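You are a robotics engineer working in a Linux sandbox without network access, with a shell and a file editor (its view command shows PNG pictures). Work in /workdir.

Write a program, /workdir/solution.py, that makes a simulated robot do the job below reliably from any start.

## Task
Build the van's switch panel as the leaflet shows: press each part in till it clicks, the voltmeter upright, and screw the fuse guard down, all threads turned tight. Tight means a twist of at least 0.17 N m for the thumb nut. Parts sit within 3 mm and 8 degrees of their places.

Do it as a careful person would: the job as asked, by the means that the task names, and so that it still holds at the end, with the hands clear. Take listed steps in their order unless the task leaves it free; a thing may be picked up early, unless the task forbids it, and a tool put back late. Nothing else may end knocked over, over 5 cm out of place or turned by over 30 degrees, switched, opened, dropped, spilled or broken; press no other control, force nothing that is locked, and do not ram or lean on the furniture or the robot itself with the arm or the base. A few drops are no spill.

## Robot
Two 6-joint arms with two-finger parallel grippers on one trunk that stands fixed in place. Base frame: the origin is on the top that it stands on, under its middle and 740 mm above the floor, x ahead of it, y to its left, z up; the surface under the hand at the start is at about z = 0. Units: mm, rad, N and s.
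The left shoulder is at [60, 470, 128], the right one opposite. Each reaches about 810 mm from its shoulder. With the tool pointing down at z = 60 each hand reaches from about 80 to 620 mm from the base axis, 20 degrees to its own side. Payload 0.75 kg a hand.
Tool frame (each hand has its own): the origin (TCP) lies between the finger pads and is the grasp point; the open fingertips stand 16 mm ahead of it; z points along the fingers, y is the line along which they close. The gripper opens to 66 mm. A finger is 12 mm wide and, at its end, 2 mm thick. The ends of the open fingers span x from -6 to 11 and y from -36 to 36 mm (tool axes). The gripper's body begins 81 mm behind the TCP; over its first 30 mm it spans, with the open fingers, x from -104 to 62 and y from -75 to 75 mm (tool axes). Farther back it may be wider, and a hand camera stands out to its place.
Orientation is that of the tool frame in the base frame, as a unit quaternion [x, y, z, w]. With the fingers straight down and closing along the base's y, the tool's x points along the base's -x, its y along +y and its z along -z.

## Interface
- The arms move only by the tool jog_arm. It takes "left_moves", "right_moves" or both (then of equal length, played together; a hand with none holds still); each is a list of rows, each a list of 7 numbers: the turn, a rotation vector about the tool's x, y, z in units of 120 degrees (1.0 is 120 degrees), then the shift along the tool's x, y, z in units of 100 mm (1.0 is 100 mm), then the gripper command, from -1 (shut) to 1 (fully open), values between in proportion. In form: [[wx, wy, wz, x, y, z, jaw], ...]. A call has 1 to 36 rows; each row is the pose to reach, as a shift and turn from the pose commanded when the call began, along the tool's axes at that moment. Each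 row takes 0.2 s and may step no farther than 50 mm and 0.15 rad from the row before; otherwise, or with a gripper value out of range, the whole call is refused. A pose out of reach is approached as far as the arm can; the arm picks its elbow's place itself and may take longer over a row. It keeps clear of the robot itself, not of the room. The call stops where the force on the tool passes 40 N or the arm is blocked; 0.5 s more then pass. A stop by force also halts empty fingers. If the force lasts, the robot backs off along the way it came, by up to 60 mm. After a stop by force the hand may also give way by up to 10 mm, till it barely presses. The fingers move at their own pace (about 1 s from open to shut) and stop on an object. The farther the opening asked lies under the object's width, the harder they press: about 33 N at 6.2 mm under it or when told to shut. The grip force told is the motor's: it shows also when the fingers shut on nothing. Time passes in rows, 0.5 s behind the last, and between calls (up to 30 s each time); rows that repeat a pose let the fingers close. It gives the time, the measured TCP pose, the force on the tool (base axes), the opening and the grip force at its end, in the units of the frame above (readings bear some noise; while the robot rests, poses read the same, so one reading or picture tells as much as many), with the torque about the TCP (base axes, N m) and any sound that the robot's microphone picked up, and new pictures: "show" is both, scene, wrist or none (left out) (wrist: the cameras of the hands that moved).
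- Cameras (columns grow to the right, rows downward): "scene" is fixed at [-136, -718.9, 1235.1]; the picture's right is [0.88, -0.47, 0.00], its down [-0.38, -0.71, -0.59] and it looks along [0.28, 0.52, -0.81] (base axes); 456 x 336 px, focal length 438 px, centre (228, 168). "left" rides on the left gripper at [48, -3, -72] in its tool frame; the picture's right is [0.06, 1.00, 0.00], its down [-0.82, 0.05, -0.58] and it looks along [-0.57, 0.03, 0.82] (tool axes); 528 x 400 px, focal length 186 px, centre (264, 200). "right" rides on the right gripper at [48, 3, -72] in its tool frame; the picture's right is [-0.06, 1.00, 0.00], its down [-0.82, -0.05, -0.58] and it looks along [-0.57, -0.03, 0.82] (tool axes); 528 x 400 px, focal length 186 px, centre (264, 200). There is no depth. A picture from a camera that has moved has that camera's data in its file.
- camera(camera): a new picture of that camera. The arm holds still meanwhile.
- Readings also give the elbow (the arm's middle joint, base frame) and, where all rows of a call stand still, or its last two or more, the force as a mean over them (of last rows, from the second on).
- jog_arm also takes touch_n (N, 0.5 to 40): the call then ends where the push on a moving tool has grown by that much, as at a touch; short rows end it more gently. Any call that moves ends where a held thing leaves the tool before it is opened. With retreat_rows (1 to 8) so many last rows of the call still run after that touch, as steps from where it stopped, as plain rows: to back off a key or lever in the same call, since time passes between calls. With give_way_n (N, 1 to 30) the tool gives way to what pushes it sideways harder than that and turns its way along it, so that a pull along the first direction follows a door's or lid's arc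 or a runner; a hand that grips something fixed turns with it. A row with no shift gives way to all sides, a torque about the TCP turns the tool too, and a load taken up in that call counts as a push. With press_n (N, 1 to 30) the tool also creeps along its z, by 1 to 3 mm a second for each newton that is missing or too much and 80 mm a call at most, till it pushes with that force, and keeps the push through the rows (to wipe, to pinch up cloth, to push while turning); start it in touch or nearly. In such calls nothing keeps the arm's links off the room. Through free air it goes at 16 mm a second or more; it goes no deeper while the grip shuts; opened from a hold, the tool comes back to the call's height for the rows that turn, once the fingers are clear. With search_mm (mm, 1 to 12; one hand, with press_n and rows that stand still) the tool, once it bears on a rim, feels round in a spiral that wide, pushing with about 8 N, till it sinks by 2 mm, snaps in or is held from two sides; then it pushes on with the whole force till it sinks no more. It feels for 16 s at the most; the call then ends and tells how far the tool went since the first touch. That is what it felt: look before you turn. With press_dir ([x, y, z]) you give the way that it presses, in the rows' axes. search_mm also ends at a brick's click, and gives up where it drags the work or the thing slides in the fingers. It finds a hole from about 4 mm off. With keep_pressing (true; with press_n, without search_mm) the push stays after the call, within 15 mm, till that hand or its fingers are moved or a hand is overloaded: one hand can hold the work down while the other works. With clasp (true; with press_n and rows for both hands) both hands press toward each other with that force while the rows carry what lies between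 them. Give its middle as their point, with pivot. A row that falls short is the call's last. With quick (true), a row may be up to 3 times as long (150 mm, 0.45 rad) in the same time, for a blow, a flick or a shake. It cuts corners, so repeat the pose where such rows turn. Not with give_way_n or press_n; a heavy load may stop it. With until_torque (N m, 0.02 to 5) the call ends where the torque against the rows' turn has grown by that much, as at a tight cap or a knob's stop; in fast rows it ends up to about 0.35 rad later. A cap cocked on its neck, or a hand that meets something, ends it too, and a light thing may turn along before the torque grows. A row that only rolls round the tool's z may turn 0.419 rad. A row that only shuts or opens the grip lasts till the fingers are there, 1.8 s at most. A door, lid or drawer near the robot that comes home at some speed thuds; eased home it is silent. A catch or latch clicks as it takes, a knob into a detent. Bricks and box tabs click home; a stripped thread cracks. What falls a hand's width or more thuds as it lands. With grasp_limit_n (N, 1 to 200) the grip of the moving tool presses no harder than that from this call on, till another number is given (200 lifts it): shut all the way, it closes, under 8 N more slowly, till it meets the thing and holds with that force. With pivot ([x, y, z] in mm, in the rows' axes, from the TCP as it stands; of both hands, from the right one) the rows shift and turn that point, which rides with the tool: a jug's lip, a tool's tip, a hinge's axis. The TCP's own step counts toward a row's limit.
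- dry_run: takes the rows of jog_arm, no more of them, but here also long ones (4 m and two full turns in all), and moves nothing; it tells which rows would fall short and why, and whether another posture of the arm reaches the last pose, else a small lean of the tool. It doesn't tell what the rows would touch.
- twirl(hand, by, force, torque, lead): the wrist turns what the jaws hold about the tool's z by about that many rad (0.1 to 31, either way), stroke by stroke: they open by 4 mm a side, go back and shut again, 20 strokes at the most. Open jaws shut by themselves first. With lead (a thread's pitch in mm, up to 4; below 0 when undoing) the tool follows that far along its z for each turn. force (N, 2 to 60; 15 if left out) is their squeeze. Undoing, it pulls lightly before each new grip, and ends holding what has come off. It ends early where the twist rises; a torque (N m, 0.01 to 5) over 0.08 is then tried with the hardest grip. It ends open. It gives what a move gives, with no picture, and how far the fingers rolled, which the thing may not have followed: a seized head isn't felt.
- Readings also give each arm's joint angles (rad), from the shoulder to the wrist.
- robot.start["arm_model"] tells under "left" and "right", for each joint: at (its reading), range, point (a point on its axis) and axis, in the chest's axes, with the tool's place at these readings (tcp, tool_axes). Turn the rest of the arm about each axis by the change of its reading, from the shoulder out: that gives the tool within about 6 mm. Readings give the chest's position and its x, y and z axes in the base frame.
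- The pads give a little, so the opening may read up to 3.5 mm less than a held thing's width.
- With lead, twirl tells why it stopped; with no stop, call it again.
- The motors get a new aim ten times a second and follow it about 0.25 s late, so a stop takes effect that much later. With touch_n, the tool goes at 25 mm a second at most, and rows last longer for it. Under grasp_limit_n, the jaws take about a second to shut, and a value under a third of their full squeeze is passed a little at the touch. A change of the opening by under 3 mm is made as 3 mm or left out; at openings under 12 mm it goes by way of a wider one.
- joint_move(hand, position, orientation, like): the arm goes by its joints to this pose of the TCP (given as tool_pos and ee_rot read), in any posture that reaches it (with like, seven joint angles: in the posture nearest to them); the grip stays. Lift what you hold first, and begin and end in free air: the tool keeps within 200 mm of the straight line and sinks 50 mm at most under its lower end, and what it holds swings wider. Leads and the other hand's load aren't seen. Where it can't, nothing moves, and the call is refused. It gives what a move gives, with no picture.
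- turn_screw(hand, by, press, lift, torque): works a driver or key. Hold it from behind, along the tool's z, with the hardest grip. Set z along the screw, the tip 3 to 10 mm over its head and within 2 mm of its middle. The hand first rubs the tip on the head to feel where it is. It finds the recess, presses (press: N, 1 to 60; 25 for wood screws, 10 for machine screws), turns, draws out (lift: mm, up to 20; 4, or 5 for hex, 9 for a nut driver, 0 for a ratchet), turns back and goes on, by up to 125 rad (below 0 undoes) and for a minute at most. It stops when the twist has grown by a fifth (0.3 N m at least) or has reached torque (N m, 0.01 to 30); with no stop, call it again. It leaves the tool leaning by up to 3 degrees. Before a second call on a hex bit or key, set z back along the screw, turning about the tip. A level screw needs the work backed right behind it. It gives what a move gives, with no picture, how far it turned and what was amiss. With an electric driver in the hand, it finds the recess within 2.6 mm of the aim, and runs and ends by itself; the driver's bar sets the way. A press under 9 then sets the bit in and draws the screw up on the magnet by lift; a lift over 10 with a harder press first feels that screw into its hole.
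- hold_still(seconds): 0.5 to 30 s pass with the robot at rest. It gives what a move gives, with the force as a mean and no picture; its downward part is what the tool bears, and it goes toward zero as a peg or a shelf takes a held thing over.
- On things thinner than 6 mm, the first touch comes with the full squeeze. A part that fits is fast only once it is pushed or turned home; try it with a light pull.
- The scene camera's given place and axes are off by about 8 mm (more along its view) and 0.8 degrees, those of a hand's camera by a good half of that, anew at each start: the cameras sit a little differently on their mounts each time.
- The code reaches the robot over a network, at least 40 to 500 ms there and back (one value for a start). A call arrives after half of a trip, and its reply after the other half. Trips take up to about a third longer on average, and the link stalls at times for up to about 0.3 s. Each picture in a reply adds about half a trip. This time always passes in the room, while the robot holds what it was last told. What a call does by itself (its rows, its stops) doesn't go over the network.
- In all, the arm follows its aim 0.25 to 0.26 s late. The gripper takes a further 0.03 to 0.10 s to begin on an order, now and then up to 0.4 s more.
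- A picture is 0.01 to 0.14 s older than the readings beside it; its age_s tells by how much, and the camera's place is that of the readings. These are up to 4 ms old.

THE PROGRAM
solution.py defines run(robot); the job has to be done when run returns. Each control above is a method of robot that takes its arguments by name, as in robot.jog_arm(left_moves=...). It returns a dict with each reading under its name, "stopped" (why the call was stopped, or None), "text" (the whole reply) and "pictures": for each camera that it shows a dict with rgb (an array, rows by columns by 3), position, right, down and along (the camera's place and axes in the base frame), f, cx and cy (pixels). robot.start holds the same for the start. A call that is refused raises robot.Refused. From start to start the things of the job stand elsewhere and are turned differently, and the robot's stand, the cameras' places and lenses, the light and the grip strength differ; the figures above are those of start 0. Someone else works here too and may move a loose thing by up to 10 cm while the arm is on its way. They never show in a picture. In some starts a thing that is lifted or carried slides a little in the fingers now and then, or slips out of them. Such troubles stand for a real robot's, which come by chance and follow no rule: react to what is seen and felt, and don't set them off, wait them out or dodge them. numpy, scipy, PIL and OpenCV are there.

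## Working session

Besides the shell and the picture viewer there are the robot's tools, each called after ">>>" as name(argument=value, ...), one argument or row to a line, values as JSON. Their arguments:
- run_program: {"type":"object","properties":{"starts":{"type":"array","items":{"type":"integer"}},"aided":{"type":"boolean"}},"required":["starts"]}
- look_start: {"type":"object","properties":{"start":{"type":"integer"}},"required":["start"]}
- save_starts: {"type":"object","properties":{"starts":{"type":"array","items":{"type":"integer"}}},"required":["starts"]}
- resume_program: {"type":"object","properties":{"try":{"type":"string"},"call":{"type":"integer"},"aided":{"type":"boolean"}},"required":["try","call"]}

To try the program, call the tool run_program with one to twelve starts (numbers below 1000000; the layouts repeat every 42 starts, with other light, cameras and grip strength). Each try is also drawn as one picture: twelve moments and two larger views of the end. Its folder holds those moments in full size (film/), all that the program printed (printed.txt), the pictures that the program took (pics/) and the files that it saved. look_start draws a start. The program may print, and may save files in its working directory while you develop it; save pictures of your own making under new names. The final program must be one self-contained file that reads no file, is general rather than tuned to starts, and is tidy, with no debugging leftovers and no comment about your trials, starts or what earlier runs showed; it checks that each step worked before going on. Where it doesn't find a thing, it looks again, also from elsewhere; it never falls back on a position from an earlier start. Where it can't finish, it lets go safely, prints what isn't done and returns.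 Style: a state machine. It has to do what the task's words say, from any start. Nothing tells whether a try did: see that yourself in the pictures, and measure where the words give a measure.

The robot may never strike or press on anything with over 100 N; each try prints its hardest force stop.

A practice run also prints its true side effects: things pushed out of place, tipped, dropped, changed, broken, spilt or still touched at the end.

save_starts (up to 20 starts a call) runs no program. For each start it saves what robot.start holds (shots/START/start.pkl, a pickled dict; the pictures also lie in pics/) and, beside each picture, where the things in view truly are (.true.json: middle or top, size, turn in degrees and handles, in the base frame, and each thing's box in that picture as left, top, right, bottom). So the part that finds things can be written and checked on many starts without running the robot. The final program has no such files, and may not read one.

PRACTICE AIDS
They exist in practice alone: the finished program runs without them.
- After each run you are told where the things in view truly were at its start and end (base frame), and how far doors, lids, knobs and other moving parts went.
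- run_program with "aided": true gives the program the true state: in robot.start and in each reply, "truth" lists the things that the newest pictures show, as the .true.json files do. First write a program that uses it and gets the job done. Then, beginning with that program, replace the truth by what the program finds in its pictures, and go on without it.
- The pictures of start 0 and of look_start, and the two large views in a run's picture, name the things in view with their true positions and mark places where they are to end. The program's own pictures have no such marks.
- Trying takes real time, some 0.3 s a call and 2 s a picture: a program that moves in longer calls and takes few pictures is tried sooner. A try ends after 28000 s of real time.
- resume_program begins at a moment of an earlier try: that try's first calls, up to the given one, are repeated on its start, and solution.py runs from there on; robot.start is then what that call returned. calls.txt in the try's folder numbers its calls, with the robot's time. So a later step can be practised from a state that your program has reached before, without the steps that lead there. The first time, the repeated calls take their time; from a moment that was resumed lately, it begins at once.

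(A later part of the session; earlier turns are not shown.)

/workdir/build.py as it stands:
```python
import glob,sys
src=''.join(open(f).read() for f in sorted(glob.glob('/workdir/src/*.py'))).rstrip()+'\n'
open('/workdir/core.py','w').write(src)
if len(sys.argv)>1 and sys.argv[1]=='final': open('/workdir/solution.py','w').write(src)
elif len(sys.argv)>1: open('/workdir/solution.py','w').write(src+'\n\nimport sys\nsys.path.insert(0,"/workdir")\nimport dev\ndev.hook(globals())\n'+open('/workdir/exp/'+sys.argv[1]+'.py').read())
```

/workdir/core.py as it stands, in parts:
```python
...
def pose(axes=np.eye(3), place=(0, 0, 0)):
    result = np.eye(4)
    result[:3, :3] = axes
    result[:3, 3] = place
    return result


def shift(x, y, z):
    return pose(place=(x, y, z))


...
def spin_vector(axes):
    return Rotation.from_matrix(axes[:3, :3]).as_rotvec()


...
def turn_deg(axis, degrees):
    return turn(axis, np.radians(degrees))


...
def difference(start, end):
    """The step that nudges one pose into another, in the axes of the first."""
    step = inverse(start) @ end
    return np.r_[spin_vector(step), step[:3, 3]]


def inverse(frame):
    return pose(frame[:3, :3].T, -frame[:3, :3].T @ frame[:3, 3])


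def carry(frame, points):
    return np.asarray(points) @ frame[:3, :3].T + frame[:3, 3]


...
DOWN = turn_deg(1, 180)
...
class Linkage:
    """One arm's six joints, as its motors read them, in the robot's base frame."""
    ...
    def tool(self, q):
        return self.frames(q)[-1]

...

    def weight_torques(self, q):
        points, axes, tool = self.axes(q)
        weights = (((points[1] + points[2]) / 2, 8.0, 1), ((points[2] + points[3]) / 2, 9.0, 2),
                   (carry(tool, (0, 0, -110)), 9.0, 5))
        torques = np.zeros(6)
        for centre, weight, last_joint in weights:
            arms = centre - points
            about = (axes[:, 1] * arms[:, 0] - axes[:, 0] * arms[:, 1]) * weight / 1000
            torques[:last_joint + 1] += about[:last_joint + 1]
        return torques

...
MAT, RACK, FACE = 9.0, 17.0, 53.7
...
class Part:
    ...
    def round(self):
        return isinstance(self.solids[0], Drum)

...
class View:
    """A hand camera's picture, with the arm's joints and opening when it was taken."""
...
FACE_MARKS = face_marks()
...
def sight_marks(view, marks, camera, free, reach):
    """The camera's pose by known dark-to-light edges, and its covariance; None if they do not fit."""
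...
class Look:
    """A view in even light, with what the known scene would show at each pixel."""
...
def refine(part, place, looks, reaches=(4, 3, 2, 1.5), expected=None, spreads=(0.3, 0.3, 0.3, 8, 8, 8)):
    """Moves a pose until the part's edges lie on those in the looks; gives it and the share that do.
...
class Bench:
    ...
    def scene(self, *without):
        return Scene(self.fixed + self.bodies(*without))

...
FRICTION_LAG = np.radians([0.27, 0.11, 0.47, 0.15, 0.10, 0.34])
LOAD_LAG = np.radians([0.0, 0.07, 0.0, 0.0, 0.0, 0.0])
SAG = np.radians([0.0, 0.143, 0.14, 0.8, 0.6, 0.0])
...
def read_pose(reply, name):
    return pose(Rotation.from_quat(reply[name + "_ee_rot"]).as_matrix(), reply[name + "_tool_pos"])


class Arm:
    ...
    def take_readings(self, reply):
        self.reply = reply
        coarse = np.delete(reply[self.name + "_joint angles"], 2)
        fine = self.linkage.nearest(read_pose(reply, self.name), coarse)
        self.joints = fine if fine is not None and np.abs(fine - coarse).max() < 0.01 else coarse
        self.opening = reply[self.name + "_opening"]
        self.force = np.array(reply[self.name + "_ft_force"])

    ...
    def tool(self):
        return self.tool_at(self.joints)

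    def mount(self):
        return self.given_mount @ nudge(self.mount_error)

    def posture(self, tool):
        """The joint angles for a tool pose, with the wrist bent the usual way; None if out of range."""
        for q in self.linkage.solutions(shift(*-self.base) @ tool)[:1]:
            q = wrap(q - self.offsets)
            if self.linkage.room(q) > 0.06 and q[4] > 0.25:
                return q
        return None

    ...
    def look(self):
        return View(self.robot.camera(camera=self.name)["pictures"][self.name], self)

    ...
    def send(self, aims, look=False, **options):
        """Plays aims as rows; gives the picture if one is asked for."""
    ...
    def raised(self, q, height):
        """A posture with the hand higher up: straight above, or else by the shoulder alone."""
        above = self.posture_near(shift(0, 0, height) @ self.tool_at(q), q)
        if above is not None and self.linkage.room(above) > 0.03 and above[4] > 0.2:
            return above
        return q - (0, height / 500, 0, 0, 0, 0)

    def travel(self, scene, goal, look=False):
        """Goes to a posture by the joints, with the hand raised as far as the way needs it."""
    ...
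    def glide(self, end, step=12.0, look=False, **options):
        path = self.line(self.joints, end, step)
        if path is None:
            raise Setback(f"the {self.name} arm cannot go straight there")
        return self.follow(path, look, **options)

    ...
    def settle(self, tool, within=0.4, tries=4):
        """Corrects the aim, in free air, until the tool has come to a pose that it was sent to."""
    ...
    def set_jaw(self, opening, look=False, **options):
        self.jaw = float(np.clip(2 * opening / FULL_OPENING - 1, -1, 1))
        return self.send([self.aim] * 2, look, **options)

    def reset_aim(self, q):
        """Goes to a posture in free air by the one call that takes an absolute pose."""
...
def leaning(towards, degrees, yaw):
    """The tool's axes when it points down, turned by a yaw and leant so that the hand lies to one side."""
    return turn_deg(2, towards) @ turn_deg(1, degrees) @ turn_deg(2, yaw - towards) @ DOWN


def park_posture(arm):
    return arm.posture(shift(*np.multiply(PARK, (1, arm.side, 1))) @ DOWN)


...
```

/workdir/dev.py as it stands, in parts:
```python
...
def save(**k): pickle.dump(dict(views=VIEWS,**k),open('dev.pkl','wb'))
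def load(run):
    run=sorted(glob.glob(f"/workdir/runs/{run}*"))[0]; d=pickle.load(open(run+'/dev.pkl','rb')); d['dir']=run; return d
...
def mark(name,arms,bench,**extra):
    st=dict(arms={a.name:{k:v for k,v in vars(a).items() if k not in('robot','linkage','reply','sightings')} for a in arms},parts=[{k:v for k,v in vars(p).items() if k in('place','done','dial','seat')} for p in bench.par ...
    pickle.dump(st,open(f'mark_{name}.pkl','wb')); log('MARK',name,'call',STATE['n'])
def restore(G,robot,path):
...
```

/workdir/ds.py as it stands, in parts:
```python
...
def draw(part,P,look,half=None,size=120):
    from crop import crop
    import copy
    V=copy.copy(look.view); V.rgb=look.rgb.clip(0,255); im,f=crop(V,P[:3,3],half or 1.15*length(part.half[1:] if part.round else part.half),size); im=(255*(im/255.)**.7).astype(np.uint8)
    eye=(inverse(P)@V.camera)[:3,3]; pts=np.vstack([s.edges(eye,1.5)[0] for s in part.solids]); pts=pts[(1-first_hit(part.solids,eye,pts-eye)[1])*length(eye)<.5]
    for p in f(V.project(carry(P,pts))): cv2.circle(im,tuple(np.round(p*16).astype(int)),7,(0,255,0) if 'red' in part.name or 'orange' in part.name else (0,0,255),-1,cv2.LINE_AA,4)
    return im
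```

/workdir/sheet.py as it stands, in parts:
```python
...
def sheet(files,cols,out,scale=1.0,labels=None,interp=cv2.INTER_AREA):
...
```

```bash
cd /workdir && cat runs/015_start2/log.txt
```

```text
up 0.0 0.0 [0. 0. 0. 0. 0. 0.] [ 0.22 -1.95 -0.97  0.19 -0.04  0.18]
same 0.9 0.0 [-0.   -0.02  0.01  0.14 -0.06 -0.21] [ 0.22 -1.93 -0.98  0.05  0.02  0.38]
same 1.8 0.0 [ 0.05 -0.02 -0.05  0.06 -0.06 -0.08] [ 0.17 -1.93 -0.92  0.12  0.01  0.26]
same 2.7 0.0 [ 0.06 -0.02 -0.14 -0.02 -0.01  0.03] [ 0.16 -1.93 -0.83  0.21 -0.04  0.14]
same 3.6 0.0 [ 0.06 -0.14 -0.03  0.06 -0.09 -0.06] [ 0.16 -1.81 -0.94  0.13  0.05  0.23]
hold 7.3 0.0 [ 0.1  -0.21 -0.18  0.03 -0.16  0.04] [ 0.12 -1.74 -0.79  0.16  0.12  0.14]
hold 11.0 0.0 [ 0.03 -0.2  -0.37  0.11  0.15 -0.17] [ 0.19 -1.75 -0.6   0.08 -0.19  0.35]
hold 14.7 0.0 [ 0.13 -0.28 -0.49 -0.25  0.15  0.23] [ 0.1  -1.67 -0.48  0.43 -0.2  -0.06]
step 15.6 0.1 [ 0.13 -0.35 -0.3   0.29 -0.05 -0.09] [ 0.2  -1.5  -0.57 -0.01  0.11  0.36]
step 16.5 0.2 [ 0.17 -0.36 -0.33  0.1   0.21  0.38] [ 0.25 -1.39 -0.44  0.29 -0.05 -0.01]
step 17.4 0.3 [ 0.37 -0.37 -0.27  0.02  0.19  0.44] [ 0.15 -1.28 -0.4   0.46  0.07  0.04]
step 18.4 0.4 [ 0.39 -0.35 -0.29 -0.13  0.24  0.68] [ 0.23 -1.2  -0.28  0.72  0.12 -0.1 ]
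step 19.3 0.5 [ 0.45 -0.39  0.14  0.56  0.13  0.71] [ 0.28 -1.06 -0.61  0.13  0.33 -0.03]
step 20.2 0.6 [ 0.45 -0.43  0.24  0.78  0.4   0.57] [ 0.37 -0.92 -0.61  0.01  0.16  0.21]
step 21.1 0.7 [ 0.65 -0.31  0.08  0.47  0.63  1.08] [ 0.27 -0.94 -0.35  0.41  0.03 -0.21]
step 22.0 0.8 [ 0.7  -0.28  0.02  0.41  0.72  1.13] [ 0.33 -0.87 -0.19  0.57  0.03 -0.15]
step 22.9 0.7 [ 0.8  -0.32  0.09  0.3   0.76  1.23] [ 0.13 -0.93 -0.36  0.59 -0.1  -0.35]
step 23.8 0.6 [ 0.8  -0.32  0.06  0.25  0.88  1.06] [ 0.02 -1.03 -0.43  0.54 -0.32 -0.29]
step 24.7 0.5 [ 0.72 -0.32  0.03  0.25  0.95  1.02] [ 0.   -1.14 -0.5   0.44 -0.5  -0.34]
step 25.6 0.4 [ 0.71 -0.44  0.18 -0.37  0.62  1.2 ] [-0.08 -1.11 -0.75  0.95 -0.26 -0.63]
step 26.5 0.3 [ 0.7  -0.33  0.02 -0.21  0.44  1.11] [-0.17 -1.32 -0.7   0.7  -0.18 -0.63]
step 27.4 0.2 [ 0.64 -0.38  0.05 -0.28  0.48  1.21] [-0.22 -1.37 -0.82  0.66 -0.32 -0.84]
step 28.4 0.1 [ 0.49 -0.41  0.03  0.01  0.45  0.33] [-0.17 -1.44 -0.9   0.27 -0.39 -0.05]
step 29.3 0.0 [ 0.36 -0.5   0.17 -0.27  0.29  0.24] [-0.14 -1.45 -1.14  0.46 -0.33 -0.06]
step 30.2 -0.1 [ 0.15 -0.46 -0.03 -0.1   0.46  0.11] [-0.03 -1.59 -1.04  0.19 -0.6  -0.04]
step 31.1 -0.2 [ 0.1  -0.43 -0.14 -0.12  0.32  0.04] [-0.07 -1.72 -1.03  0.11 -0.56 -0.06]
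step 32.0 -0.3 [ 0.16 -0.6  -0.05 -0.32  0.04  0.14] [-0.23 -1.65 -1.22  0.2  -0.38 -0.26]
step 32.9 -0.4 [ 0.12 -0.63 -0.24 -0.78 -0.03  0.2 ] [-0.3  -1.72 -1.13  0.56 -0.41 -0.43]
step 33.8 -0.5 [ 0.05 -0.8  -0.35 -0.46 -0.39 -0.26] [-0.32 -1.66 -1.12  0.14 -0.15 -0.06]
step 34.7 -0.6 [-0.02 -0.84 -0.51 -0.75 -0.4  -0.15] [-0.36 -1.71 -1.06  0.34 -0.24 -0.27]
step 35.7 -0.5 [-0.06 -0.86 -0.5  -0.69 -0.7  -0.27] [-0.22 -1.59 -0.97  0.38  0.16 -0.06]
step 36.6 -0.4 [-0.03 -0.86 -0.54 -0.69 -0.55 -0.17] [-0.14 -1.49 -0.83  0.48  0.11 -0.06]
step 37.5 -0.3 [-0.03 -0.9  -0.66 -0.49 -0.02 -0.31] [-0.04 -1.36 -0.61  0.38 -0.32  0.19]
step 38.4 -0.2 [-0.   -0.93 -0.63 -0.41 -0.23 -0.16] [ 0.03 -1.22 -0.55  0.39 -0.01  0.14]
step 39.3 -0.1 [-0.03 -0.89 -0.72 -0.35  0.11 -0.07] [ 0.15 -1.16 -0.35  0.43 -0.25  0.15]
step 40.2 0.0 [-0.04 -0.88 -0.74 -0.23  0.12  0.02] [ 0.27 -1.07 -0.23  0.42 -0.16  0.16]
step 41.2 0.1 [-0.04 -0.83 -0.78 -0.14  0.53  0.21] [ 0.37 -1.02 -0.09  0.42 -0.47  0.07]
step 42.1 0.2 [ 0.03 -0.87 -0.61  0.2   0.25  0.16] [ 0.39 -0.88 -0.16  0.18 -0.1   0.22]
step 43.0 0.3 [ 0.23 -0.86 -0.35  0.18  0.16  0.17] [ 0.29 -0.79 -0.32  0.31  0.1   0.31]
step 43.9 0.4 [ 0.23 -0.85 -0.16  0.53  0.37  0.22] [ 0.39 -0.7  -0.41  0.06 -0.01  0.35]
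step 44.9 0.5 [ 0.55 -0.84 -0.1  -0.13  0.6   1.25] [ 0.18 -0.61 -0.37  0.82 -0.14 -0.57]
step 45.8 0.6 [ 0.58 -0.88  0.    0.11  0.54  0.97] [ 0.25 -0.47 -0.37  0.68  0.02 -0.2 ]
hold 49.5 0.6 [ 0.57 -0.83  0.   -0.01  0.69  1.1 ] [ 0.25 -0.53 -0.37  0.8  -0.13 -0.32]
hold 53.3 0.6 [ 0.61 -0.84  0.12  0.08  0.59  1.  ] [ 0.22 -0.52 -0.49  0.71 -0.03 -0.22]
hold 57.0 0.6 [ 0.62 -0.83  0.22  0.17  0.52  0.89] [ 0.21 -0.52 -0.59  0.62  0.04 -0.11]
dither 59.9 0.6 [ 0.71 -0.63  0.12  0.87  0.72  0.63] [ 0.11 -0.72 -0.49 -0.09 -0.16  0.14]
dither 62.8 0.6 [ 0.84 -0.6   0.38  0.42  0.47  0.89] [-0.02 -0.75 -0.75  0.36  0.09 -0.11]
dither 65.7 0.6 [ 0.79 -0.6   0.34  0.31  0.92  0.93] [ 0.04 -0.75 -0.71  0.47 -0.36 -0.15]
dither 68.7 0.6 [ 0.62 -0.62  0.51  0.35  0.89  0.68] [ 0.21 -0.73 -0.88  0.44 -0.33  0.09]
dither 71.6 0.6 [ 0.68 -0.46  0.03  0.41  1.26  1.04] [ 0.14 -0.89 -0.4   0.37 -0.7  -0.26]
dither 74.5 0.6 [ 0.58 -0.5   0.32  0.47  0.77  0.54] [ 0.24 -0.86 -0.69  0.32 -0.21  0.24]
```

```bash
cd /workdir && export OMP_NUM_THREADS=1 && cat > exp/p2.py <<'E'
log=dev.log
def run(robot):
    robot=dev.Rec(robot); arms,bench,X=dev.restore(globals(),robot,'014*/mark_hover.pkl'); arm=arms[0]; rec=[]
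    arm.glide(shift(0,0,6)@arm.tool,5); T0=arm.tool; c0=None
    for i in range(22):
        if i<8: v=arm.send([arm.aim],True)
        elif i<12: arm.take_readings(robot.hold_still(seconds=2)); v=arm.look()
        elif i<15: v=arm.look()
        else: v=arm.send([arm.aim]*8,True)
        f=sight_marks(v,FACE_MARKS,v.camera,v.free,4); T=f[0]@inverse(arm.mount())
        if c0 is None: c0=T
        a,b=difference(T0,arm.tool),difference(c0,T)
        log(i,round(arm.reply['t'],1),np.degrees(a[:3]),a[3:],'pic',np.degrees(b[:3]),b[3:],arm.reply['left_ee_rot'],arm.reply['left_joint angles'] if i<3 else '')
E
python3 build.py p2
```

```text
(no output)
```

>>> resume_program(
  try="014_start2",
  call=67,
  aided=true,
)

```text
start 2: the program ran to its end; ended at 300 s after 27 calls; force stops 0; side effects: sp rocker3 is still touched; picture: runs/016_start2/film.png
truly, at the start (base frame, mm): fuse guard middle [405.0, -330.0, 18.0], turned -88.0 degrees; rocker module middle [206.0, -40.0, 21.0], turned 111.0 degrees; rocker module middle [195.0, 183.0, 20.0], turned -168.0 degrees; rocker module middle [303.0, 280.0, 21.0], turned -175.0 degrees; rocker module middle [255.0, 424.0, 17.0], turned 101.0 degrees; blade fuse middle [467.0, 233.0, 12.0], turned -54.0 degrees; blade fuse middle [395.0, 378.0, 12.0], turned 118.0 degrees; blade fuse middle [381.0, 278.0, 12.0], turned -102.0 degrees; blade fuse middle [400.0, 207.0, 12.0], turned -24.0 degrees; voltmeter middle [267.0, -303.0, 26.0], turned -16.0 degrees; charging module middle [333.0, -322.0, 26.0], turned 10.0 degrees; outlet module middle [193.0, -298.0, 26.0], turned 95.0 degrees; dimmer knob middle [238.0, -226.0, 17.0], turned 5.0 degrees; thumb nut middle [225.0, -166.0, 16.0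], turned -131.0 degrees; thumb nut middle [198.0, -115.0, 16.0], turned -90.0 degrees; switch console middle [340.0, -20.0, 45.0], turned -90.0 degrees
truly, at the end (base frame, mm): fuse guard middle [405.0, -330.0, 18.0], turned -88.0 degrees; rocker module middle [206.0, -40.0, 21.0], turned 111.0 degrees; rocker module middle [195.0, 183.0, 20.0], turned -168.0 degrees; rocker module middle [374.0, 5.0, 86.0], turned 90.0 degrees; rocker module middle [255.0, 424.0, 17.0], turned 102.0 degrees; blade fuse middle [467.0, 233.0, 12.0], turned -54.0 degrees; blade fuse middle [395.0, 378.0, 12.0], turned 118.0 degrees; blade fuse middle [381.0, 278.0, 12.0], turned -102.0 degrees; blade fuse middle [400.0, 207.0, 12.0], turned -24.0 degrees; voltmeter middle [267.0, -303.0, 26.0], turned -16.0 degrees; charging module middle [333.0, -322.0, 26.0], turned 10.0 degrees; outlet module middle [193.0, -298.0, 26.0], turned 95.0 degrees; dimmer knob middle [238.0, -226.0, 17.0], turned 5.0 degrees; thumb nut middle [225.0, -166.0, 16.0], turned -131.0 degrees; thumb nut middle [198.0, -115.0, 16.0], turned -90.0 degrees; switch console middle [340.0, -20.0, 45.0], turned -90.0 degrees
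```

```bash
cd /workdir && cat runs/016_start2/log.txt
```

```text
0 262.8 [-0.  0. -0.] [-0.27  0.01 -0.14] pic [0. 0. 0.] [0. 0. 0.] [0.652, 0.652, -0.266, 0.284] [0.792, 0.428, 0.0, 1.628, 0.915, 0.66, -1.407]
1 263.8 [ 0.03 -0.03  0.07] [-0.96  0.02 -0.57] pic [-0.   -0.04  0.06] [-0.36  0.03 -0.17] [0.652, 0.651, -0.266, 0.284] [0.792, 0.426, 0.0, 1.627, 0.916, 0.66, -1.407]
2 264.9 [ 0.02 -0.02  0.07] [-1.24  0.13 -0.72] pic [-0.05 -0.11  0.07] [-0.66  0.04 -0.35] [0.652, 0.651, -0.266, 0.284] [0.792, 0.426, 0.0, 1.627, 0.916, 0.66, -1.407]
3 265.9 [-0.16 -0.06  0.06] [-1.46  0.13 -0.91] pic [-0.06 -0.1   0.11] [-0.99  0.05 -0.49] [0.651, 0.651, -0.265, 0.285] 
4 267.0 [-0.02 -0.13  0.18] [-1.74  0.12 -1.06] pic [-0.05 -0.13  0.13] [-1.28  0.09 -0.64] [0.652, 0.65, -0.266, 0.285] 
5 268.0 [-0.02 -0.13  0.18] [-2.01  0.23 -1.06] pic [-0.11 -0.22  0.16] [-1.54  0.08 -0.82] [0.652, 0.65, -0.266, 0.285] 
6 269.0 [-0.09 -0.21  0.21] [-2.31  0.22 -1.2 ] pic [-0.11 -0.22  0.18] [-1.8   0.09 -0.95] [0.652, 0.65, -0.266, 0.286] 
7 270.1 [-0.09 -0.21  0.21] [-2.52  0.23 -1.27] pic [-0.13 -0.25  0.21] [-2.06  0.09 -1.08] [0.652, 0.65, -0.266, 0.286] 
8 272.9 [-0.1  -0.2   0.21] [-3.2   0.15 -1.7 ] pic [-0.17 -0.34  0.26] [-2.74  0.1  -1.45] [0.652, 0.65, -0.266, 0.286] 
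9 275.9 [-0.17 -0.28  0.24] [-3.7   0.14 -1.9 ] pic [-0.19 -0.45  0.34] [-3.33  0.09 -1.79] [0.652, 0.65, -0.266, 0.287] 
10 279.0 [-0.21 -0.39  0.35] [-4.41  0.15 -2.32] pic [-0.27 -0.54  0.32] [-3.85  0.07 -2.12] [0.652, 0.649, -0.266, 0.288] 
11 282.0 [-0.21 -0.39  0.35] [-4.89  0.16 -2.54] pic [-0.27 -0.64  0.41] [-4.31  0.05 -2.39] [0.652, 0.649, -0.266, 0.288] 
12 282.0 [-0.21 -0.39  0.35] [-4.89  0.16 -2.54] pic [-0.27 -0.68  0.42] [-4.35  0.05 -2.42] [0.652, 0.649, -0.266, 0.288] 
13 282.0 [-0.21 -0.39  0.35] [-4.89  0.16 -2.54] pic [-0.28 -0.67  0.4 ] [-4.4   0.06 -2.46] [0.652, 0.649, -0.266, 0.288] 
14 282.0 [-0.21 -0.39  0.35] [-4.89  0.16 -2.54] pic [-0.27 -0.69  0.41] [-4.45  0.04 -2.48] [0.652, 0.649, -0.266, 0.288] 
15 285.6 [-0.29 -0.47  0.38] [-5.19  0.15 -2.67] pic [-0.28 -0.7   0.46] [-4.78  0.01 -2.67] [0.652, 0.649, -0.266, 0.289] 
16 288.1 [-0.26 -0.5   0.46] [-5.47  0.15 -2.82] pic [-0.31 -0.74  0.46] [-5.09 -0.   -2.85] [0.652, 0.648, -0.266, 0.289] 
17 290.5 [-0.33 -0.57  0.49] [-5.82  0.25 -3.16] pic [-0.29 -0.76  0.5 ] [-5.38  0.01 -3.  ] [0.652, 0.648, -0.266, 0.29] 
18 293.0 [-0.33 -0.57  0.49] [-6.1   0.26 -3.3 ] pic [-0.35 -0.82  0.53] [-5.62 -0.07 -3.19] [0.652, 0.648, -0.266, 0.29] 
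19 295.4 [-0.33 -0.57  0.49] [-6.44  0.07 -3.52] pic [-0.34 -0.79  0.54] [-5.88 -0.08 -3.31] [0.652, 0.648, -0.266, 0.29] 
20 297.8 [-0.33 -0.57  0.49] [-6.72  0.07 -3.66] pic [-0.37 -0.84  0.54] [-6.08 -0.11 -3.45] [0.652, 0.648, -0.266, 0.29] 
21 300.3 [-0.48 -0.57  0.55] [-6.94  0.08 -3.73] pic [-0.4  -0.84  0.56] [-6.3  -0.16 -3.58] [0.652, 0.648, -0.265, 0.291] 
```

```bash
cd /workdir && export OMP_NUM_THREADS=1
cat > exp/p2.py <<'E'
log=dev.log
def run(robot):
    robot=dev.Rec(robot); arms,bench,X=dev.restore(globals(),robot,'013*/mark_survey.pkl'); rec=[]; rng=np.random.default_rng(1)
    for arm in arms:
        send=arm.send
        def logged(aims,look=False,arm=arm,send=send,**o):
            t=arm.reply['t']; v=send(aims,look,**o); r=arm.reply; n=arm.name
            rec.append(dict(arm=n,aims=aims,t=r['t'],q=np.delete(r[n+'_joint angles'],2),pos=r[n+'_tool_pos'],rot=r[n+'_ee_rot'],f=r[n+'_ft_force'],cam={k:v for k,v in r['pictures'][n].items() if k!='rgb'} if look else None)); return v
        arm.send=logged
        for x,y,tow,deg,yaw in((34,100,0,0,0),(34,30,-90,42,-90),(-46,69,180,40,0),(-100,300,90,30,40)):
            q=arm.posture(shift(x,arm.side*y,150)@leaning(arm.side*tow,deg,arm.side*yaw))
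            if q is None: log('skip',x,y); continue
            arm.travel(bench.scene(),q,True)
            for s in(1,-1):
                for i in range(5): arm.send([arm.aim+s*np.radians(.5)*np.array([1,-1,1,1,1,1])*k for k in(.5,1)],i==4)
                for i in range(2): arm.send([arm.aim]*15)
            for i in range(8):
                d=np.radians(rng.normal(size=6)*.7); arm.send([arm.aim+d/2,arm.aim+d,arm.aim+d])
        arm.travel(bench.scene(),park_posture(arm))
    import pickle; pickle.dump(rec,open('rec.pkl','wb'))
E
python3 build.py p2
```

```text
(no output)
```

>>> resume_program(
  try="013_start2",
  call=46,
  aided=true,
)

```text
start 2: the program ran to its end; ended at 457 s after 140 calls; force stops 0; side effects: none; picture: runs/017_start2/film.png
truly, at the start (base frame, mm): fuse guard middle [405.0, -330.0, 18.0], turned -88.0 degrees; rocker module middle [206.0, -40.0, 21.0], turned 111.0 degrees; rocker module middle [195.0, 183.0, 20.0], turned -168.0 degrees; rocker module middle [303.0, 280.0, 21.0], turned -175.0 degrees; rocker module middle [255.0, 424.0, 17.0], turned 101.0 degrees; blade fuse middle [467.0, 233.0, 12.0], turned -54.0 degrees; blade fuse middle [395.0, 378.0, 12.0], turned 118.0 degrees; blade fuse middle [381.0, 278.0, 12.0], turned -102.0 degrees; blade fuse middle [400.0, 207.0, 12.0], turned -24.0 degrees; voltmeter middle [267.0, -303.0, 26.0], turned -16.0 degrees; charging module middle [333.0, -322.0, 26.0], turned 10.0 degrees; outlet module middle [193.0, -298.0, 26.0], turned 95.0 degrees; dimmer knob middle [238.0, -226.0, 17.0], turned 5.0 degrees; thumb nut middle [225.0, -166.0, 16.0], turned -131.0 degrees; thumb nut middle [198.0, -115.0, 16.0], turned -90.0 degrees; switch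 console middle [340.0, -20.0, 45.0], turned -90.0 degrees
truly, at the end (base frame, mm): fuse guard middle [405.0, -330.0, 18.0], turned -88.0 degrees; rocker module middle [206.0, -40.0, 21.0], turned 111.0 degrees; rocker module middle [195.0, 183.0, 20.0], turned -168.0 degrees; rocker module middle [303.0, 280.0, 21.0], turned -175.0 degrees; rocker module middle [255.0, 424.0, 17.0], turned 101.0 degrees; blade fuse middle [467.0, 233.0, 12.0], turned -54.0 degrees; blade fuse middle [395.0, 378.0, 12.0], turned 118.0 degrees; blade fuse middle [381.0, 278.0, 12.0], turned -102.0 degrees; blade fuse middle [400.0, 207.0, 12.0], turned -24.0 degrees; voltmeter middle [267.0, -303.0, 26.0], turned -16.0 degrees; charging module middle [333.0, -322.0, 26.0], turned 10.0 degrees; outlet module middle [193.0, -298.0, 26.0], turned 95.0 degrees; dimmer knob middle [238.0, -226.0, 17.0], turned 5.0 degrees; thumb nut middle [225.0, -166.0, 16.0], turned -131.0 degrees; thumb nut middle [198.0, -115.0, 16.0], turned -90.0 degrees; orange t-shirt middle [398.0, -757.0, 32.0], its own corners (two of the hem, then the upper outer ends) [[337.0, -761.0, 2.0], [390.0, -755.0, 1.0], [431.0, -858.0, 1.0], [347.0, -682.0, 1.0]], the middle of its top edge [481.0, -766.0, 3.0], 18% lying open
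```

```bash
cd /workdir && cat > t14.py <<'E'
import pickle,numpy as np,dev
from core import *
rec=pickle.load(open('runs/017_start2/rec.pkl','rb')); st=pickle.load(open('runs/013_start2/mark_survey.pkl','rb'))['start']
print(rec[0]['cam'])
for n in('left','right'):
    L=Linkage(n,st); R=[r for r in rec if r['arm']==n]
    E=np.array([difference(L.tool(r['q']),pose(Rotation.from_quat(r['rot']).as_matrix(),r['pos'])) for r in R]); W=np.array([r['pos']-L.tool(r['q'])[:3,3] for r in R])
    print(n,len(R),'rot',np.degrees(E[:,:3]).mean(0),np.degrees(E[:,:3]).std(0),'pos tool',E[:,3:].mean(0),E[:,3:].std(0),'world',W.mean(0),W.std(0))
    for k in range(0,len(R)-5,23): print('   ',W[k+1:k+22].mean(0),W[k+1:k+22].std(0),np.degrees(E[k+1:k+22,:3]).mean(0))
    Q=np.array([r['q'] for r in R])/(2*np.pi/4096); print('tick phase',[np.abs(np.exp(2j*np.pi*Q[:,j]).mean()).round(2) for j in range(6)],[np.angle(np.exp(2j*np.pi*Q[:,j]).mean()).round(2) for j in range(6)])
E
python3 t14.py
```

```text
{'position': array([325.3,  79.4, 224. ]), 'right': array([-0.04,  1.  , -0.04]), 'down': array([0.82, 0.05, 0.57]), 'along': array([ 0.57, -0.01, -0.82]), 'f': 186.3, 'cx': 264.0, 'cy': 200.0, 'age_s': 0.043}
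left 70 rot [ 0.01 -0.04 -0.05] [0.07 0.06 0.07] pos tool [ 0.05  0.41 -0.26] [0.29 0.27 0.31] world [-0.22  0.38  0.19] [0.27 0.23 0.39]
    [-0.29  0.27  0.41] [0.24 0.21 0.31] [ 0.02 -0.04 -0.01]
    [-0.1   0.52  0.33] [0.27 0.24 0.33] [ 0.01 -0.02 -0.06]
    [-0.28  0.36 -0.13] [0.23 0.14 0.29] [ 0.02 -0.05 -0.09]
tick phase [np.float64(0.1), np.float64(0.05), np.float64(0.05), np.float64(0.04), np.float64(0.09), np.float64(0.03)] [np.float64(-2.99), np.float64(2.93), np.float64(-2.36), np.float64(0.87), np.float64(2.07), np.float64(-1.16)]
right 70 rot [ 0.   -0.04  0.03] [0.07 0.05 0.07] pos tool [ 0.07 -0.29 -0.1 ] [0.34 0.28 0.35] world [-0.18 -0.2   0.1 ] [0.32 0.26 0.41]
    [-0.12 -0.26  0.19] [0.26 0.24 0.44] [ 0.01 -0.04  0.04]
    [-0.07 -0.3   0.26] [0.35 0.25 0.31] [-0.01 -0.03  0.03]
    [-0.35 -0.05 -0.16] [0.25 0.2  0.27] [ 0.01 -0.04  0.04]
tick phase [np.float64(0.21), np.float64(0.07), np.float64(0.04), np.float64(0.1), np.float64(0.11), np.float64(0.15)] [np.float64(-2.55), np.float64(-2.76), np.float64(0.23), np.float64(-1.21), np.float64(1.28), np.float64(0.17)]
```

```bash
cd /workdir && export OMP_NUM_THREADS=1 && python3 - <<'E'
s=open('src/a_base.py').read()
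s=s.replace('''    def weight_torques(self, q):''','''    def sharpened(self, q, tool):
        """Joint readings made finer by the reading of the tool's pose."""
        points, axes, own = self.axes(q)
        slopes = np.vstack([axes.T / 7e-4, np.cross(axes, own[:3, 3] - points).T / 0.06, np.eye(6) / 5e-4])
        errors = np.r_[spin_vector(tool @ inverse(own)) / 7e-4, (tool - own)[:3, 3] / 0.06, np.zeros(6)]
        return q + np.linalg.lstsq(slopes, errors, rcond=None)[0]

    def weight_torques(self, q):''')
open('src/a_base.py','w').write(s)
s=open('src/f_arm.py').read()
a=s.index("        coarse = np.delete"); b=s.index("        self.opening = reply")
s=s[:a]+'''        self.joints = self.linkage.sharpened(np.delete(reply[self.name + "_joint angles"], 2), read_pose(reply, self.name))
'''+s[b:]
open('src/f_arm.py','w').write(s)
E
python3 build.py; cat > t14.py <<'E'
import pickle,numpy as np,dev
from core import *
rec=pickle.load(open('runs/017_start2/rec.pkl','rb')); st=pickle.load(open('runs/013_start2/mark_survey.pkl','rb'))['start']
for n in('left','right'):
    L=Linkage(n,st); R=[r for r in rec if r['arm']==n]
    for r in R: r['j']=L.sharpened(r['q'],pose(Rotation.from_quat(r['rot']).as_matrix(),r['pos']))
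    for k in range(0,len(R)-5,23):
        S=R[k:k+23]; D=np.degrees([r['aims'][-1]-r['j'] for r in S]); up,dn=D[4:6].mean(0),D[11:13].mean(0); g=L.weight_torques(S[5]['j'])
        print(n,'g',g,'centre',(up+dn)/2,'band',abs(up-dn)/2,'model',-np.degrees(SAG*g),np.degrees(FRICTION_LAG+LOAD_LAG*abs(g)))
        print('     creep 7s',(D[5]-D[7])*[1,-1,1,1,1,1],(D[12]-D[14])*[1,-1,1,1,1,1],'dt',round(S[7]['t']-S[5]['t'],1))
        if k==23 and n=='left': print(D[:15])
E
python3 t14.py
```

```text
left g [ 0.    8.25  4.02 -0.05 -0.03 -0.  ] centre [ 0.13 -1.3  -0.31 -0.17 -0.33  0.21] band [0.23 0.64 0.09 0.2  0.17 0.37] model [-0.   -1.18 -0.56  0.04  0.02  0.  ] [0.27 0.69 0.47 0.15 0.1  0.34]
     creep 7s [ 0.04  0.07 -0.13  0.04  0.11  0.02] [-0.03 -0.1  -0.09 -0.03 -0.03 -0.01] dt 7.6
left g [ 0.    6.9   3.95  0.45 -0.01  0.  ] centre [ 0.11 -1.16 -0.4  -0.4  -0.08  0.28] band [0.27 0.68 0.48 0.15 0.06 0.24] model [-0.   -0.99 -0.55 -0.36  0.01 -0.  ] [0.27 0.59 0.47 0.15 0.1  0.34]
     creep 7s [ 0.06  0.17  0.21 -0.01 -0.01  0.1 ] [-0.04 -0.04 -0.2  -0.01 -0.06  0.01] dt 7.6
[[ 0.23 -1.73 -0.09 -0.49 -0.2   0.33]
 [ 0.24 -1.58 -0.34 -0.04  0.13  0.26]
 [ 0.23 -1.94 -0.02 -0.36 -0.2  -0.04]
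 [ 0.15 -1.84 -0.07  0.11  0.13  0.27]
 [ 0.29 -2.    0.09 -0.09  0.08  0.38]
 [ 0.46 -1.69  0.08 -0.41 -0.12  0.66]
 [ 0.42 -1.61 -0.04 -0.41 -0.13  0.57]
 [ 0.39 -1.52 -0.13 -0.4  -0.11  0.56]
 [-0.08 -1.01 -0.59 -0.77 -0.2   0.17]
 [-0.13 -0.5  -1.02 -0.56 -0.15 -0.05]
 [-0.13 -0.57 -0.93 -0.49  0.02  0.04]
 [-0.13 -0.59 -0.72 -0.49 -0.15  0.02]
 [-0.18 -0.37 -1.03 -0.6  -0.12  0.04]
 [-0.18 -0.4  -0.89 -0.59 -0.12  0.02]
 [-0.15 -0.41 -0.83 -0.59 -0.06  0.04]]
left g [ 0.    1.83  4.   -0.39  0.06  0.  ] centre [ 0.11 -0.51 -0.43  0.18 -0.18  0.14] band [0.21 0.2  0.36 0.17 0.12 0.18] model [-0.   -0.26 -0.56  0.31 -0.04 -0.  ] [0.27 0.24 0.47 0.15 0.1  0.34]
     creep 7s [ 0.04  0.11  0.18 -0.02  0.06  0.02] [-0.1  -0.04 -0.23 -0.01 -0.   -0.1 ] dt 7.5
right g [ 0.    7.65  3.99 -0.04 -0.03  0.  ] centre [ 0.03 -1.29 -0.37 -0.06 -0.12  0.05] band [0.14 0.62 0.42 0.22 0.17 0.25] model [-0.   -1.09 -0.56  0.03  0.02 -0.  ] [0.27 0.65 0.47 0.15 0.1  0.34]
     creep 7s [ 0.05  0.09  0.17  0.02 -0.02  0.01] [-0.06 -0.07 -0.12 -0.01 -0.12 -0.06] dt 7.5
right g [ 0.    6.13  3.87  0.44 -0.04  0.  ] centre [ 0.08 -0.92 -0.66 -0.32  0.14 -0.03] band [0.26 0.61 0.3  0.17 0.16 0.13] model [-0.   -0.88 -0.54 -0.36  0.02 -0.  ] [0.27 0.54 0.47 0.15 0.1  0.34]
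     creep 7s [ 0.05  0.13  0.01  0.1   0.09 -0.01] [-0.05 -0.19 -0.39 -0.02  0.11 -0.11] dt 7.6
right g [ 0.    1.47  3.94 -0.41 -0.   -0.  ] centre [ 0.01 -0.37 -0.56  0.25  0.02  0.03] band [0.22 0.14 0.53 0.24 0.14 0.19] model [-0.   -0.21 -0.55  0.33  0.    0.  ] [0.27 0.21 0.47 0.15 0.1  0.34]
     creep 7s [0.02 0.05 0.21 0.25 0.15 0.02] [-0.12 -0.12 -0.33 -0.01  0.   -0.01] dt 7.5
```

```bash
cd /workdir && export OMP_NUM_THREADS=1 && cat > t14.py <<'E'
import pickle,numpy as np,dev
from core import *
rec=pickle.load(open('runs/017_start2/rec.pkl','rb')); st=pickle.load(open('runs/013_start2/mark_survey.pkl','rb'))['start']
for n in('left','right'):
    L=Linkage(n,st); R=[r for r in rec if r['arm']==n]
    for r in R: r['j']=L.sharpened(r['q'],pose(Rotation.from_quat(r['rot']).as_matrix(),r['pos']))
    for k in range(0,len(R)-5,23):
        S=R[k:k+23]; D=np.array([r['aims'][-1]-r['j'] for r in S]); out=[]
        for sl in(slice(3,6),slice(10,13)):
            m=D[sl].mean(0)
            for r in S[sl]:
                A,B=L.tool(r['aims'][-1]-m),L.tool(r['j']); out.append(np.r_[(B-A)[:3,3],np.degrees(spin_vector(B@inverse(A))),np.degrees(r['j']-r['aims'][-1]+m)])
        out=np.array(out); print(n,k,np.sqrt((out**2).sum(0)/4))
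        if k==23 and n=='left': print(out)
E
python3 t14.py; grep -o '"text.*' -m1 runs/017_start2/calls.txt | head -2; head -c 600 runs/017_start2/printed.txt
```

```text
left 0 [0.41 0.62 0.87 0.1  0.23 0.04 0.12 0.19 0.27 0.17 0.3  0.08]
left 23 [0.52 0.73 0.72 0.03 0.15 0.12 0.11 0.14 0.13 0.19 0.11 0.14]
[[-0.6  -0.49 -0.08 -0.03 -0.2  -0.16  0.15 -0.    0.1  -0.24 -0.1   0.17]
 [ 0.11 -0.52 -0.84  0.03 -0.02 -0.01  0.01  0.16 -0.06 -0.04 -0.05  0.06]
 [ 0.45  0.99  0.91  0.01  0.22  0.16 -0.16 -0.15 -0.05  0.28  0.15 -0.23]
 [ 0.21 -0.16 -0.59  0.02 -0.01 -0.06 -0.02  0.06  0.03 -0.04 -0.1  -0.01]
 [ 0.37 -0.47  0.38 -0.04 -0.06  0.05 -0.01  0.08 -0.17 -0.04  0.06  0.02]
 [-0.59  0.62  0.22  0.01  0.07  0.    0.04 -0.14  0.14  0.07  0.04 -0.01]]
left 46 [0.68 0.22 0.63 0.07 0.15 0.15 0.07 0.06 0.15 0.08 0.25 0.17]
right 0 [0.35 0.3  0.84 0.11 0.05 0.17 0.05 0.04 0.17 0.08 0.11 0.15]
right 23 [0.58 0.6  0.58 0.07 0.17 0.15 0.08 0.05 0.12 0.23 0.16 0.09]
right 46 [0.5  0.56 0.58 0.13 0.25 0.1  0.2  0.14 0.13 0.18 0.18 0.16]
```

```bash
cd /workdir && export OMP_NUM_THREADS=1
cat > exp/p2.py <<'E'
log=dev.log
def run(robot):
    robot=dev.Rec(robot); arms,bench,X=dev.restore(globals(),robot,'014*/mark_hover.pkl'); arm=arms[0]; held,seat=X['held'],X['seat']; part=bench.parts[2]
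    from ds import draw
    from sheet import sheet
    ims=[]
    def see(k):
        nonlocal held
        v=arm.look(); L=Look(v,bench.scene()); P,e=refine(part,v.tool@held,[L],spreads=(.2,.03,.03,.5,3,3)); d=difference(v.tool@held,P); held=inverse(v.tool)@P; ims.append(draw(part,P,L,size=300)[...,::-1])
        s=difference(seat,P); log(k,round(arm.reply['t'],1),'e',round(e,2),'slid',np.degrees(d[:3]),d[3:],'vs seat',np.degrees(s[:3]),s[3:],arm.force,[(t['centre'],t['yaw'],t['tilt']) for t in dev.STATE['truth'] if t['name']=='rocker module' and t['centre'][2]>40])
    def call(**o):
        arm.take_readings(robot.jog_arm(left_moves=[[0,0,0,0,0,0,arm.jaw]]*2,**o)); log(arm.reply['stopped'],[k for k in arm.reply if not k.startswith(('left','right'))],arm.reply['text'][:700])
    see('start'); down=(arm.tool[:3,:3].T@[0,0,-1.]).tolist()
    call(press_n=8,search_mm=4,press_dir=down); see('search')
    call(press_n=15,press_dir=down); see('press')
    sheet(ims,4,'a.png',1); dev.mark('in',arms,bench,held=held,seat=seat)
E
python3 build.py p2; sed -n 1,20p sheet.py
```

```text
import cv2,sys,numpy as np
def sheet(files,cols,out,scale=1.0,labels=None,interp=cv2.INTER_AREA):
    ims=[]
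    for i,f in enumerate(files):
        im=cv2.imread(f) if isinstance(f,str) else f.copy()
        if scale!=1: im=cv2.resize(im,None,fx=scale,fy=scale,interpolation=interp if scale<1 else cv2.INTER_CUBIC)
        lab=labels[i] if labels else (f[-28:] if isinstance(f,str) else str(i))
        cv2.putText(im,str(lab),(3,14),cv2.FONT_HERSHEY_SIMPLEX,0.45,(0,0,0),3);cv2.putText(im,str(lab),(3,14),cv2.FONT_HERSHEY_SIMPLEX,0.45,(0,255,255),1)
        ims.append(im)
    h=max(i.shape[0] for i in ims);w=max(i.shape[1] for i in ims)
    rows=(len(ims)+cols-1)//cols
    S=np.zeros((rows*h,cols*w,3),np.uint8)
    for i,im in enumerate(ims): S[i//cols*h:i//cols*h+im.shape[0],i%cols*w:i%cols*w+im.shape[1]]=im
    cv2.imwrite(out,S)
if __name__=='__main__':
    sheet(sys.argv[4:],int(sys.argv[1]),sys.argv[3],float(sys.argv[2]))
```

>>> resume_program(
  try="014_start2",
  call=67,
  aided=true,
)

```text
start 2: the program ran to its end; ended at 266 s after 5 calls; force stops 0; side effects: sp rocker3 is still touched; picture: runs/018_start2/film.png
truly, at the start (base frame, mm): fuse guard middle [405.0, -330.0, 18.0], turned -88.0 degrees; rocker module middle [206.0, -40.0, 21.0], turned 111.0 degrees; rocker module middle [195.0, 183.0, 20.0], turned -168.0 degrees; rocker module middle [303.0, 280.0, 21.0], turned -175.0 degrees; rocker module middle [255.0, 424.0, 17.0], turned 101.0 degrees; blade fuse middle [467.0, 233.0, 12.0], turned -54.0 degrees; blade fuse middle [395.0, 378.0, 12.0], turned 118.0 degrees; blade fuse middle [381.0, 278.0, 12.0], turned -102.0 degrees; blade fuse middle [400.0, 207.0, 12.0], turned -24.0 degrees; voltmeter middle [267.0, -303.0, 26.0], turned -16.0 degrees; charging module middle [333.0, -322.0, 26.0], turned 10.0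 degrees; outlet module middle [193.0, -298.0, 26.0], turned 95.0 degrees; dimmer knob middle [238.0, -226.0, 17.0], turned 5.0 degrees; thumb nut middle [225.0, -166.0, 16.0], turned -131.0 degrees; thumb nut middle [198.0, -115.0, 16.0], turned -90.0 degrees; switch console middle [340.0, -20.0, 45.0], turned -90.0 degrees
truly, at the end (base frame, mm): fuse guard middle [405.0, -330.0, 18.0], turned -88.0 degrees; rocker module middle [206.0, -40.0, 21.0], turned 111.0 degrees; rocker module middle [195.0, 183.0, 20.0], turned -168.0 degrees; rocker module middle [374.0, 10.0, 62.0], turned 89.0 degrees; rocker module middle [255.0, 424.0, 17.0], turned 102.0 degrees; blade fuse middle [467.0, 233.0, 12.0], turned -54.0 degrees; blade fuse middle [395.0, 378.0, 12.0], turned 118.0 degrees; blade fuse middle [381.0, 278.0, 12.0], turned -102.0 degrees; blade fuse middle [400.0, 207.0, 12.0], turned -24.0 degrees; voltmeter middle [267.0, -303.0, 26.0], turned -16.0 degrees; charging module middle [333.0, -322.0, 26.0], turned 10.0 degrees; outlet module middle [193.0, -298.0, 26.0], turned 95.0 degrees; dimmer knob middle [238.0, -226.0, 17.0], turned 5.0 degrees; thumb nut middle [225.0, -166.0, 16.0], turned -131.0 degrees; thumb nut middle [198.0, -115.0, 16.0], turned -90.0 degrees; switch console middle [340.0, -20.0, 45.0], turned -90.0 degrees
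```

```bash
cd /workdir && cat runs/018_start2/log.txt
```

```text
start 260.4 e 0.68 slid [-3.12 -0.26 -0.18] [ 0.01 -1.26  0.25] vs seat [-0.85 -0.16 -0.55] [ 0.85  0.64 25.25] [-0.4  0.1  0.1] [([373.0, 9.0, 73.0], 90.0, 1)]
stopped in row 2 (left hand): it sank and bears again, or is held from two sides; the commanded pose is now the measured one ['stopped', 'text', 't', 'the left tool went since the first touch', 'chest position', 'chest axes', 'stopped in row 2 (left hand)', 'truth', 'pictures'] t: 264.5
left_tool_pos: [377.1, 14.4, 79.9]
left_ee_rot: [0.657, 0.642, -0.27, 0.287]
left_ft_force: [-1.0, 1.9, 0.7]
left_mean force: [-0.76, 2.7, 4.91]
left_moment: [-0.04, -0.01, 0.08]
left_opening: 42.8
left_grip_force: 32.0
left_joint angles: [0.78, 0.452, 0.0, 1.658, 1.0, 0.644, -1.527]
left_elbow: [190.9, 340.1, 372.0]
right_tool_pos: [228.1, -419.5, 227.9]
right_ee_rot: [-0.014, 1.0, 0.009, -0.004]
right_ft_force: [0.4, 0.2, 0.5]
right_mean force: [0.05, 0.05, 0.15]
right_moment: [-0.03, 0.02, -0.01]
right_opening: 66.0
right_grip_force: 0.1
right_joint angles: [0.272, -0.611, 0.0, 2.115, 0.017, 1.639, 0.244]
right_elbow: [-59.1, -502.9, 408.0]
left joints allow a turn about the tool
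search 264.5 e 0.67 slid [-0.28  0.15  0.51] [-0.07  0.13 -0.03] vs seat [-0.15  0.2  -0.99] [-0.2   0.32 13.2 ] [-1.   1.9  0.7] [([374.0, 10.0, 62.0], 89.0, 1)]
None ['stopped', 'text', 't', 'chest position', 'chest axes', 'truth', 'pictures'] t: 266.1
left_tool_pos: [377.2, 14.6, 79.7]
left_ee_rot: [0.657, 0.639, -0.274, 0.291]
left_ft_force: [-5.8, 10.5, 9.7]
left_mean force: [-4.07, 6.59, 4.64]
left_moment: [0.18, 0.15, 0.17]
left_opening: 42.8
left_grip_force: 31.8
left_joint angles: [0.777, 0.452, 0.0, 1.665, 1.028, 0.642, -1.559]
left_elbow: [192.0, 340.0, 372.0]
right_tool_pos: [228.1, -419.4, 227.9]
right_ee_rot: [-0.014, 1.0, 0.009, -0.004]
right_ft_force: [1.3, -0.4, -0.4]
right_mean force: [-0.25, -0.01, 0.23]
right_moment: [0.02, 0.01, -0.02]
right_opening: 66.0
right_grip_force: 0.0
right_joint angles: [0.271, -0.611, 0.0, 2.115, 0.017, 1.639, 0.244]
right_elbow: [-59.1, -502.9, 408.0]
left joints allow a turn about t
press 266.1 e 0.52 slid [-0.15 -0.34 -0.17] [-0.06  0.17  0.14] vs seat [ 0.41 -0.03 -1.36] [-0.26  0.61 13.25] [-5.8 10.5  9.7] [([374.0, 10.0, 62.0], 89.0, 1)]
MARK in call 5
```

View /workdir/runs/018_start2/a.png

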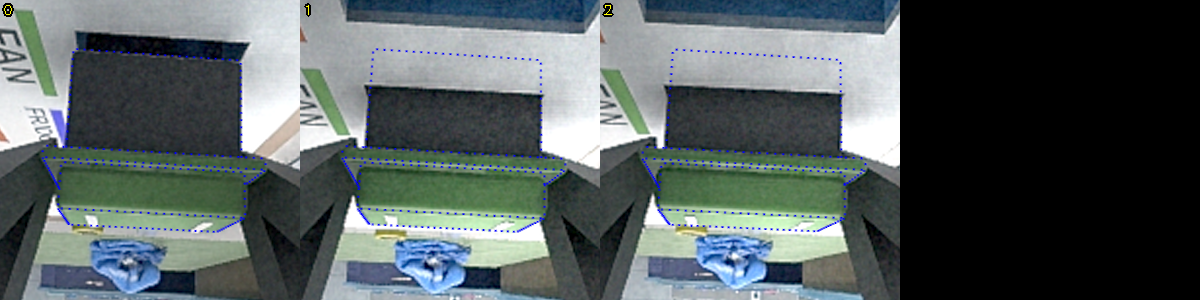

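```bash
cd /workdir && export OMP_NUM_THREADS=1 && cat > exp/p2.py <<'E'
log=dev.log
def run(robot):
    robot=dev.Rec(robot); arms,bench,X=dev.restore(globals(),robot,'018*/mark_in.pkl'); arm=arms[0]; held,seat=X['held'],X['seat']; part=bench.parts[2]
    def tr(): return [(t['centre'],t['yaw'],t['tilt']) for t in dev.STATE['truth'] if t['name']=='rocker module' and t['centre'][2]>40]
    def brief(k): 
        r=arm.reply; log(k,round(r['t'],1),r['stopped'],{k:v for k,v in r.items() if not k.startswith(('left','right','chest')) and k not in('text','t','truth','pictures','stopped')},carry(arm.tool,(3,0,16)),arm.force,tr())
    def call(n=2,**o): arm.take_readings(robot.jog_arm(left_moves=[[0,0,0,0,0,0,arm.jaw]]*n,show='wrist',**o)); View(arm.reply['pictures']['left'],arm); brief(str(o))
    log(arm.reply['text'][690:])
    arm.aim=arm.joints
    arm.set_jaw(53,True); brief('open')
    arm.glide(arm.tool@shift(0,0,-35),8,True); brief('back')
    part.place=shift(0,0,13)@seat
    T=shift(*seat[:2,3],FACE+45)@turn_deg(2,90)@DOWN@shift(-3,0,-16); q=arm.posture(T)
    arm.reset_aim(arm.raised(arm.joints,20)); brief('reset'); arm.jaw=-1
    arm.travel(bench.scene(),q,True); brief('above'); T2=shift(0,0,-17)@T; arm.glide(T2,6); arm.settle(T2,.7); arm.look(); brief('near')
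    dev.mark('near',arms,bench,seat=seat)
    for f in(5,10,20,30): call(8,press_n=f)
    arm.aim=arm.joints; arm.jaw=1; arm.glide(shift(0,0,40)@arm.tool,8,True); brief('up'); dev.save()
E
python3 build.py p2; tail -1 runs/018_start2/calls.txt
```

```text
72 266.2 s camera
```

>>> resume_program(
  try="018_start2",
  call=72,
  aided=true,
)

```text
start 2: the program ran to its end; ended at 302 s after 16 calls; force stops 0; side effects: none; picture: runs/019_start2/film.png
truly, at the start (base frame, mm): fuse guard middle [405.0, -330.0, 18.0], turned -88.0 degrees; rocker module middle [206.0, -40.0, 21.0], turned 111.0 degrees; rocker module middle [195.0, 183.0, 20.0], turned -168.0 degrees; rocker module middle [303.0, 280.0, 21.0], turned -175.0 degrees; rocker module middle [255.0, 424.0, 17.0], turned 101.0 degrees; blade fuse middle [467.0, 233.0, 12.0], turned -54.0 degrees; blade fuse middle [395.0, 378.0, 12.0], turned 118.0 degrees; blade fuse middle [381.0, 278.0, 12.0], turned -102.0 degrees; blade fuse middle [400.0, 207.0, 12.0], turned -24.0 degrees; voltmeter middle [267.0, -303.0, 26.0], turned -16.0 degrees; charging module middle [333.0, -322.0, 26.0], turned 10.0 degrees; outlet module middle [193.0, -298.0, 26.0], turned 95.0 degrees; dimmer knob middle [238.0, -226.0, 17.0], turned 5.0 degrees; thumb nut middle [225.0, -166.0, 16.0], turned -131.0 degrees; thumb nut middle [198.0, -115.0, 16.0], turned -90.0 degrees; switch console middle [340.0, -20.0, 45.0], turned -90.0 degrees
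truly, at the end (base frame, mm): fuse guard middle [405.0, -330.0, 18.0], turned -88.0 degrees; rocker module middle [206.0, -40.0, 21.0], turned 111.0 degrees; rocker module middle [195.0, 183.0, 20.0], turned -168.0 degrees; rocker module middle [374.0, 9.0, 53.0], turned 90.0 degrees; rocker module middle [255.0, 424.0, 17.0], turned 102.0 degrees; blade fuse middle [467.0, 233.0, 12.0], turned -54.0 degrees; blade fuse middle [395.0, 377.0, 12.0], turned 118.0 degrees; blade fuse middle [381.0, 278.0, 12.0], turned -102.0 degrees; blade fuse middle [400.0, 206.0, 12.0], turned -24.0 degrees; voltmeter middle [267.0, -303.0, 26.0], turned -16.0 degrees; charging module middle [333.0, -322.0, 26.0], turned 10.0 degrees; outlet module middle [193.0, -298.0, 26.0], turned 95.0 degrees; dimmer knob middle [238.0, -226.0, 17.0], turned 5.0 degrees; thumb nut middle [225.0, -166.0, 16.0], turned -131.0 degrees; thumb nut middle [198.0, -115.0, 16.0], turned -90.0 degrees; switch console middle [340.0, -20.0, 45.0], turned -90.0 degrees
```

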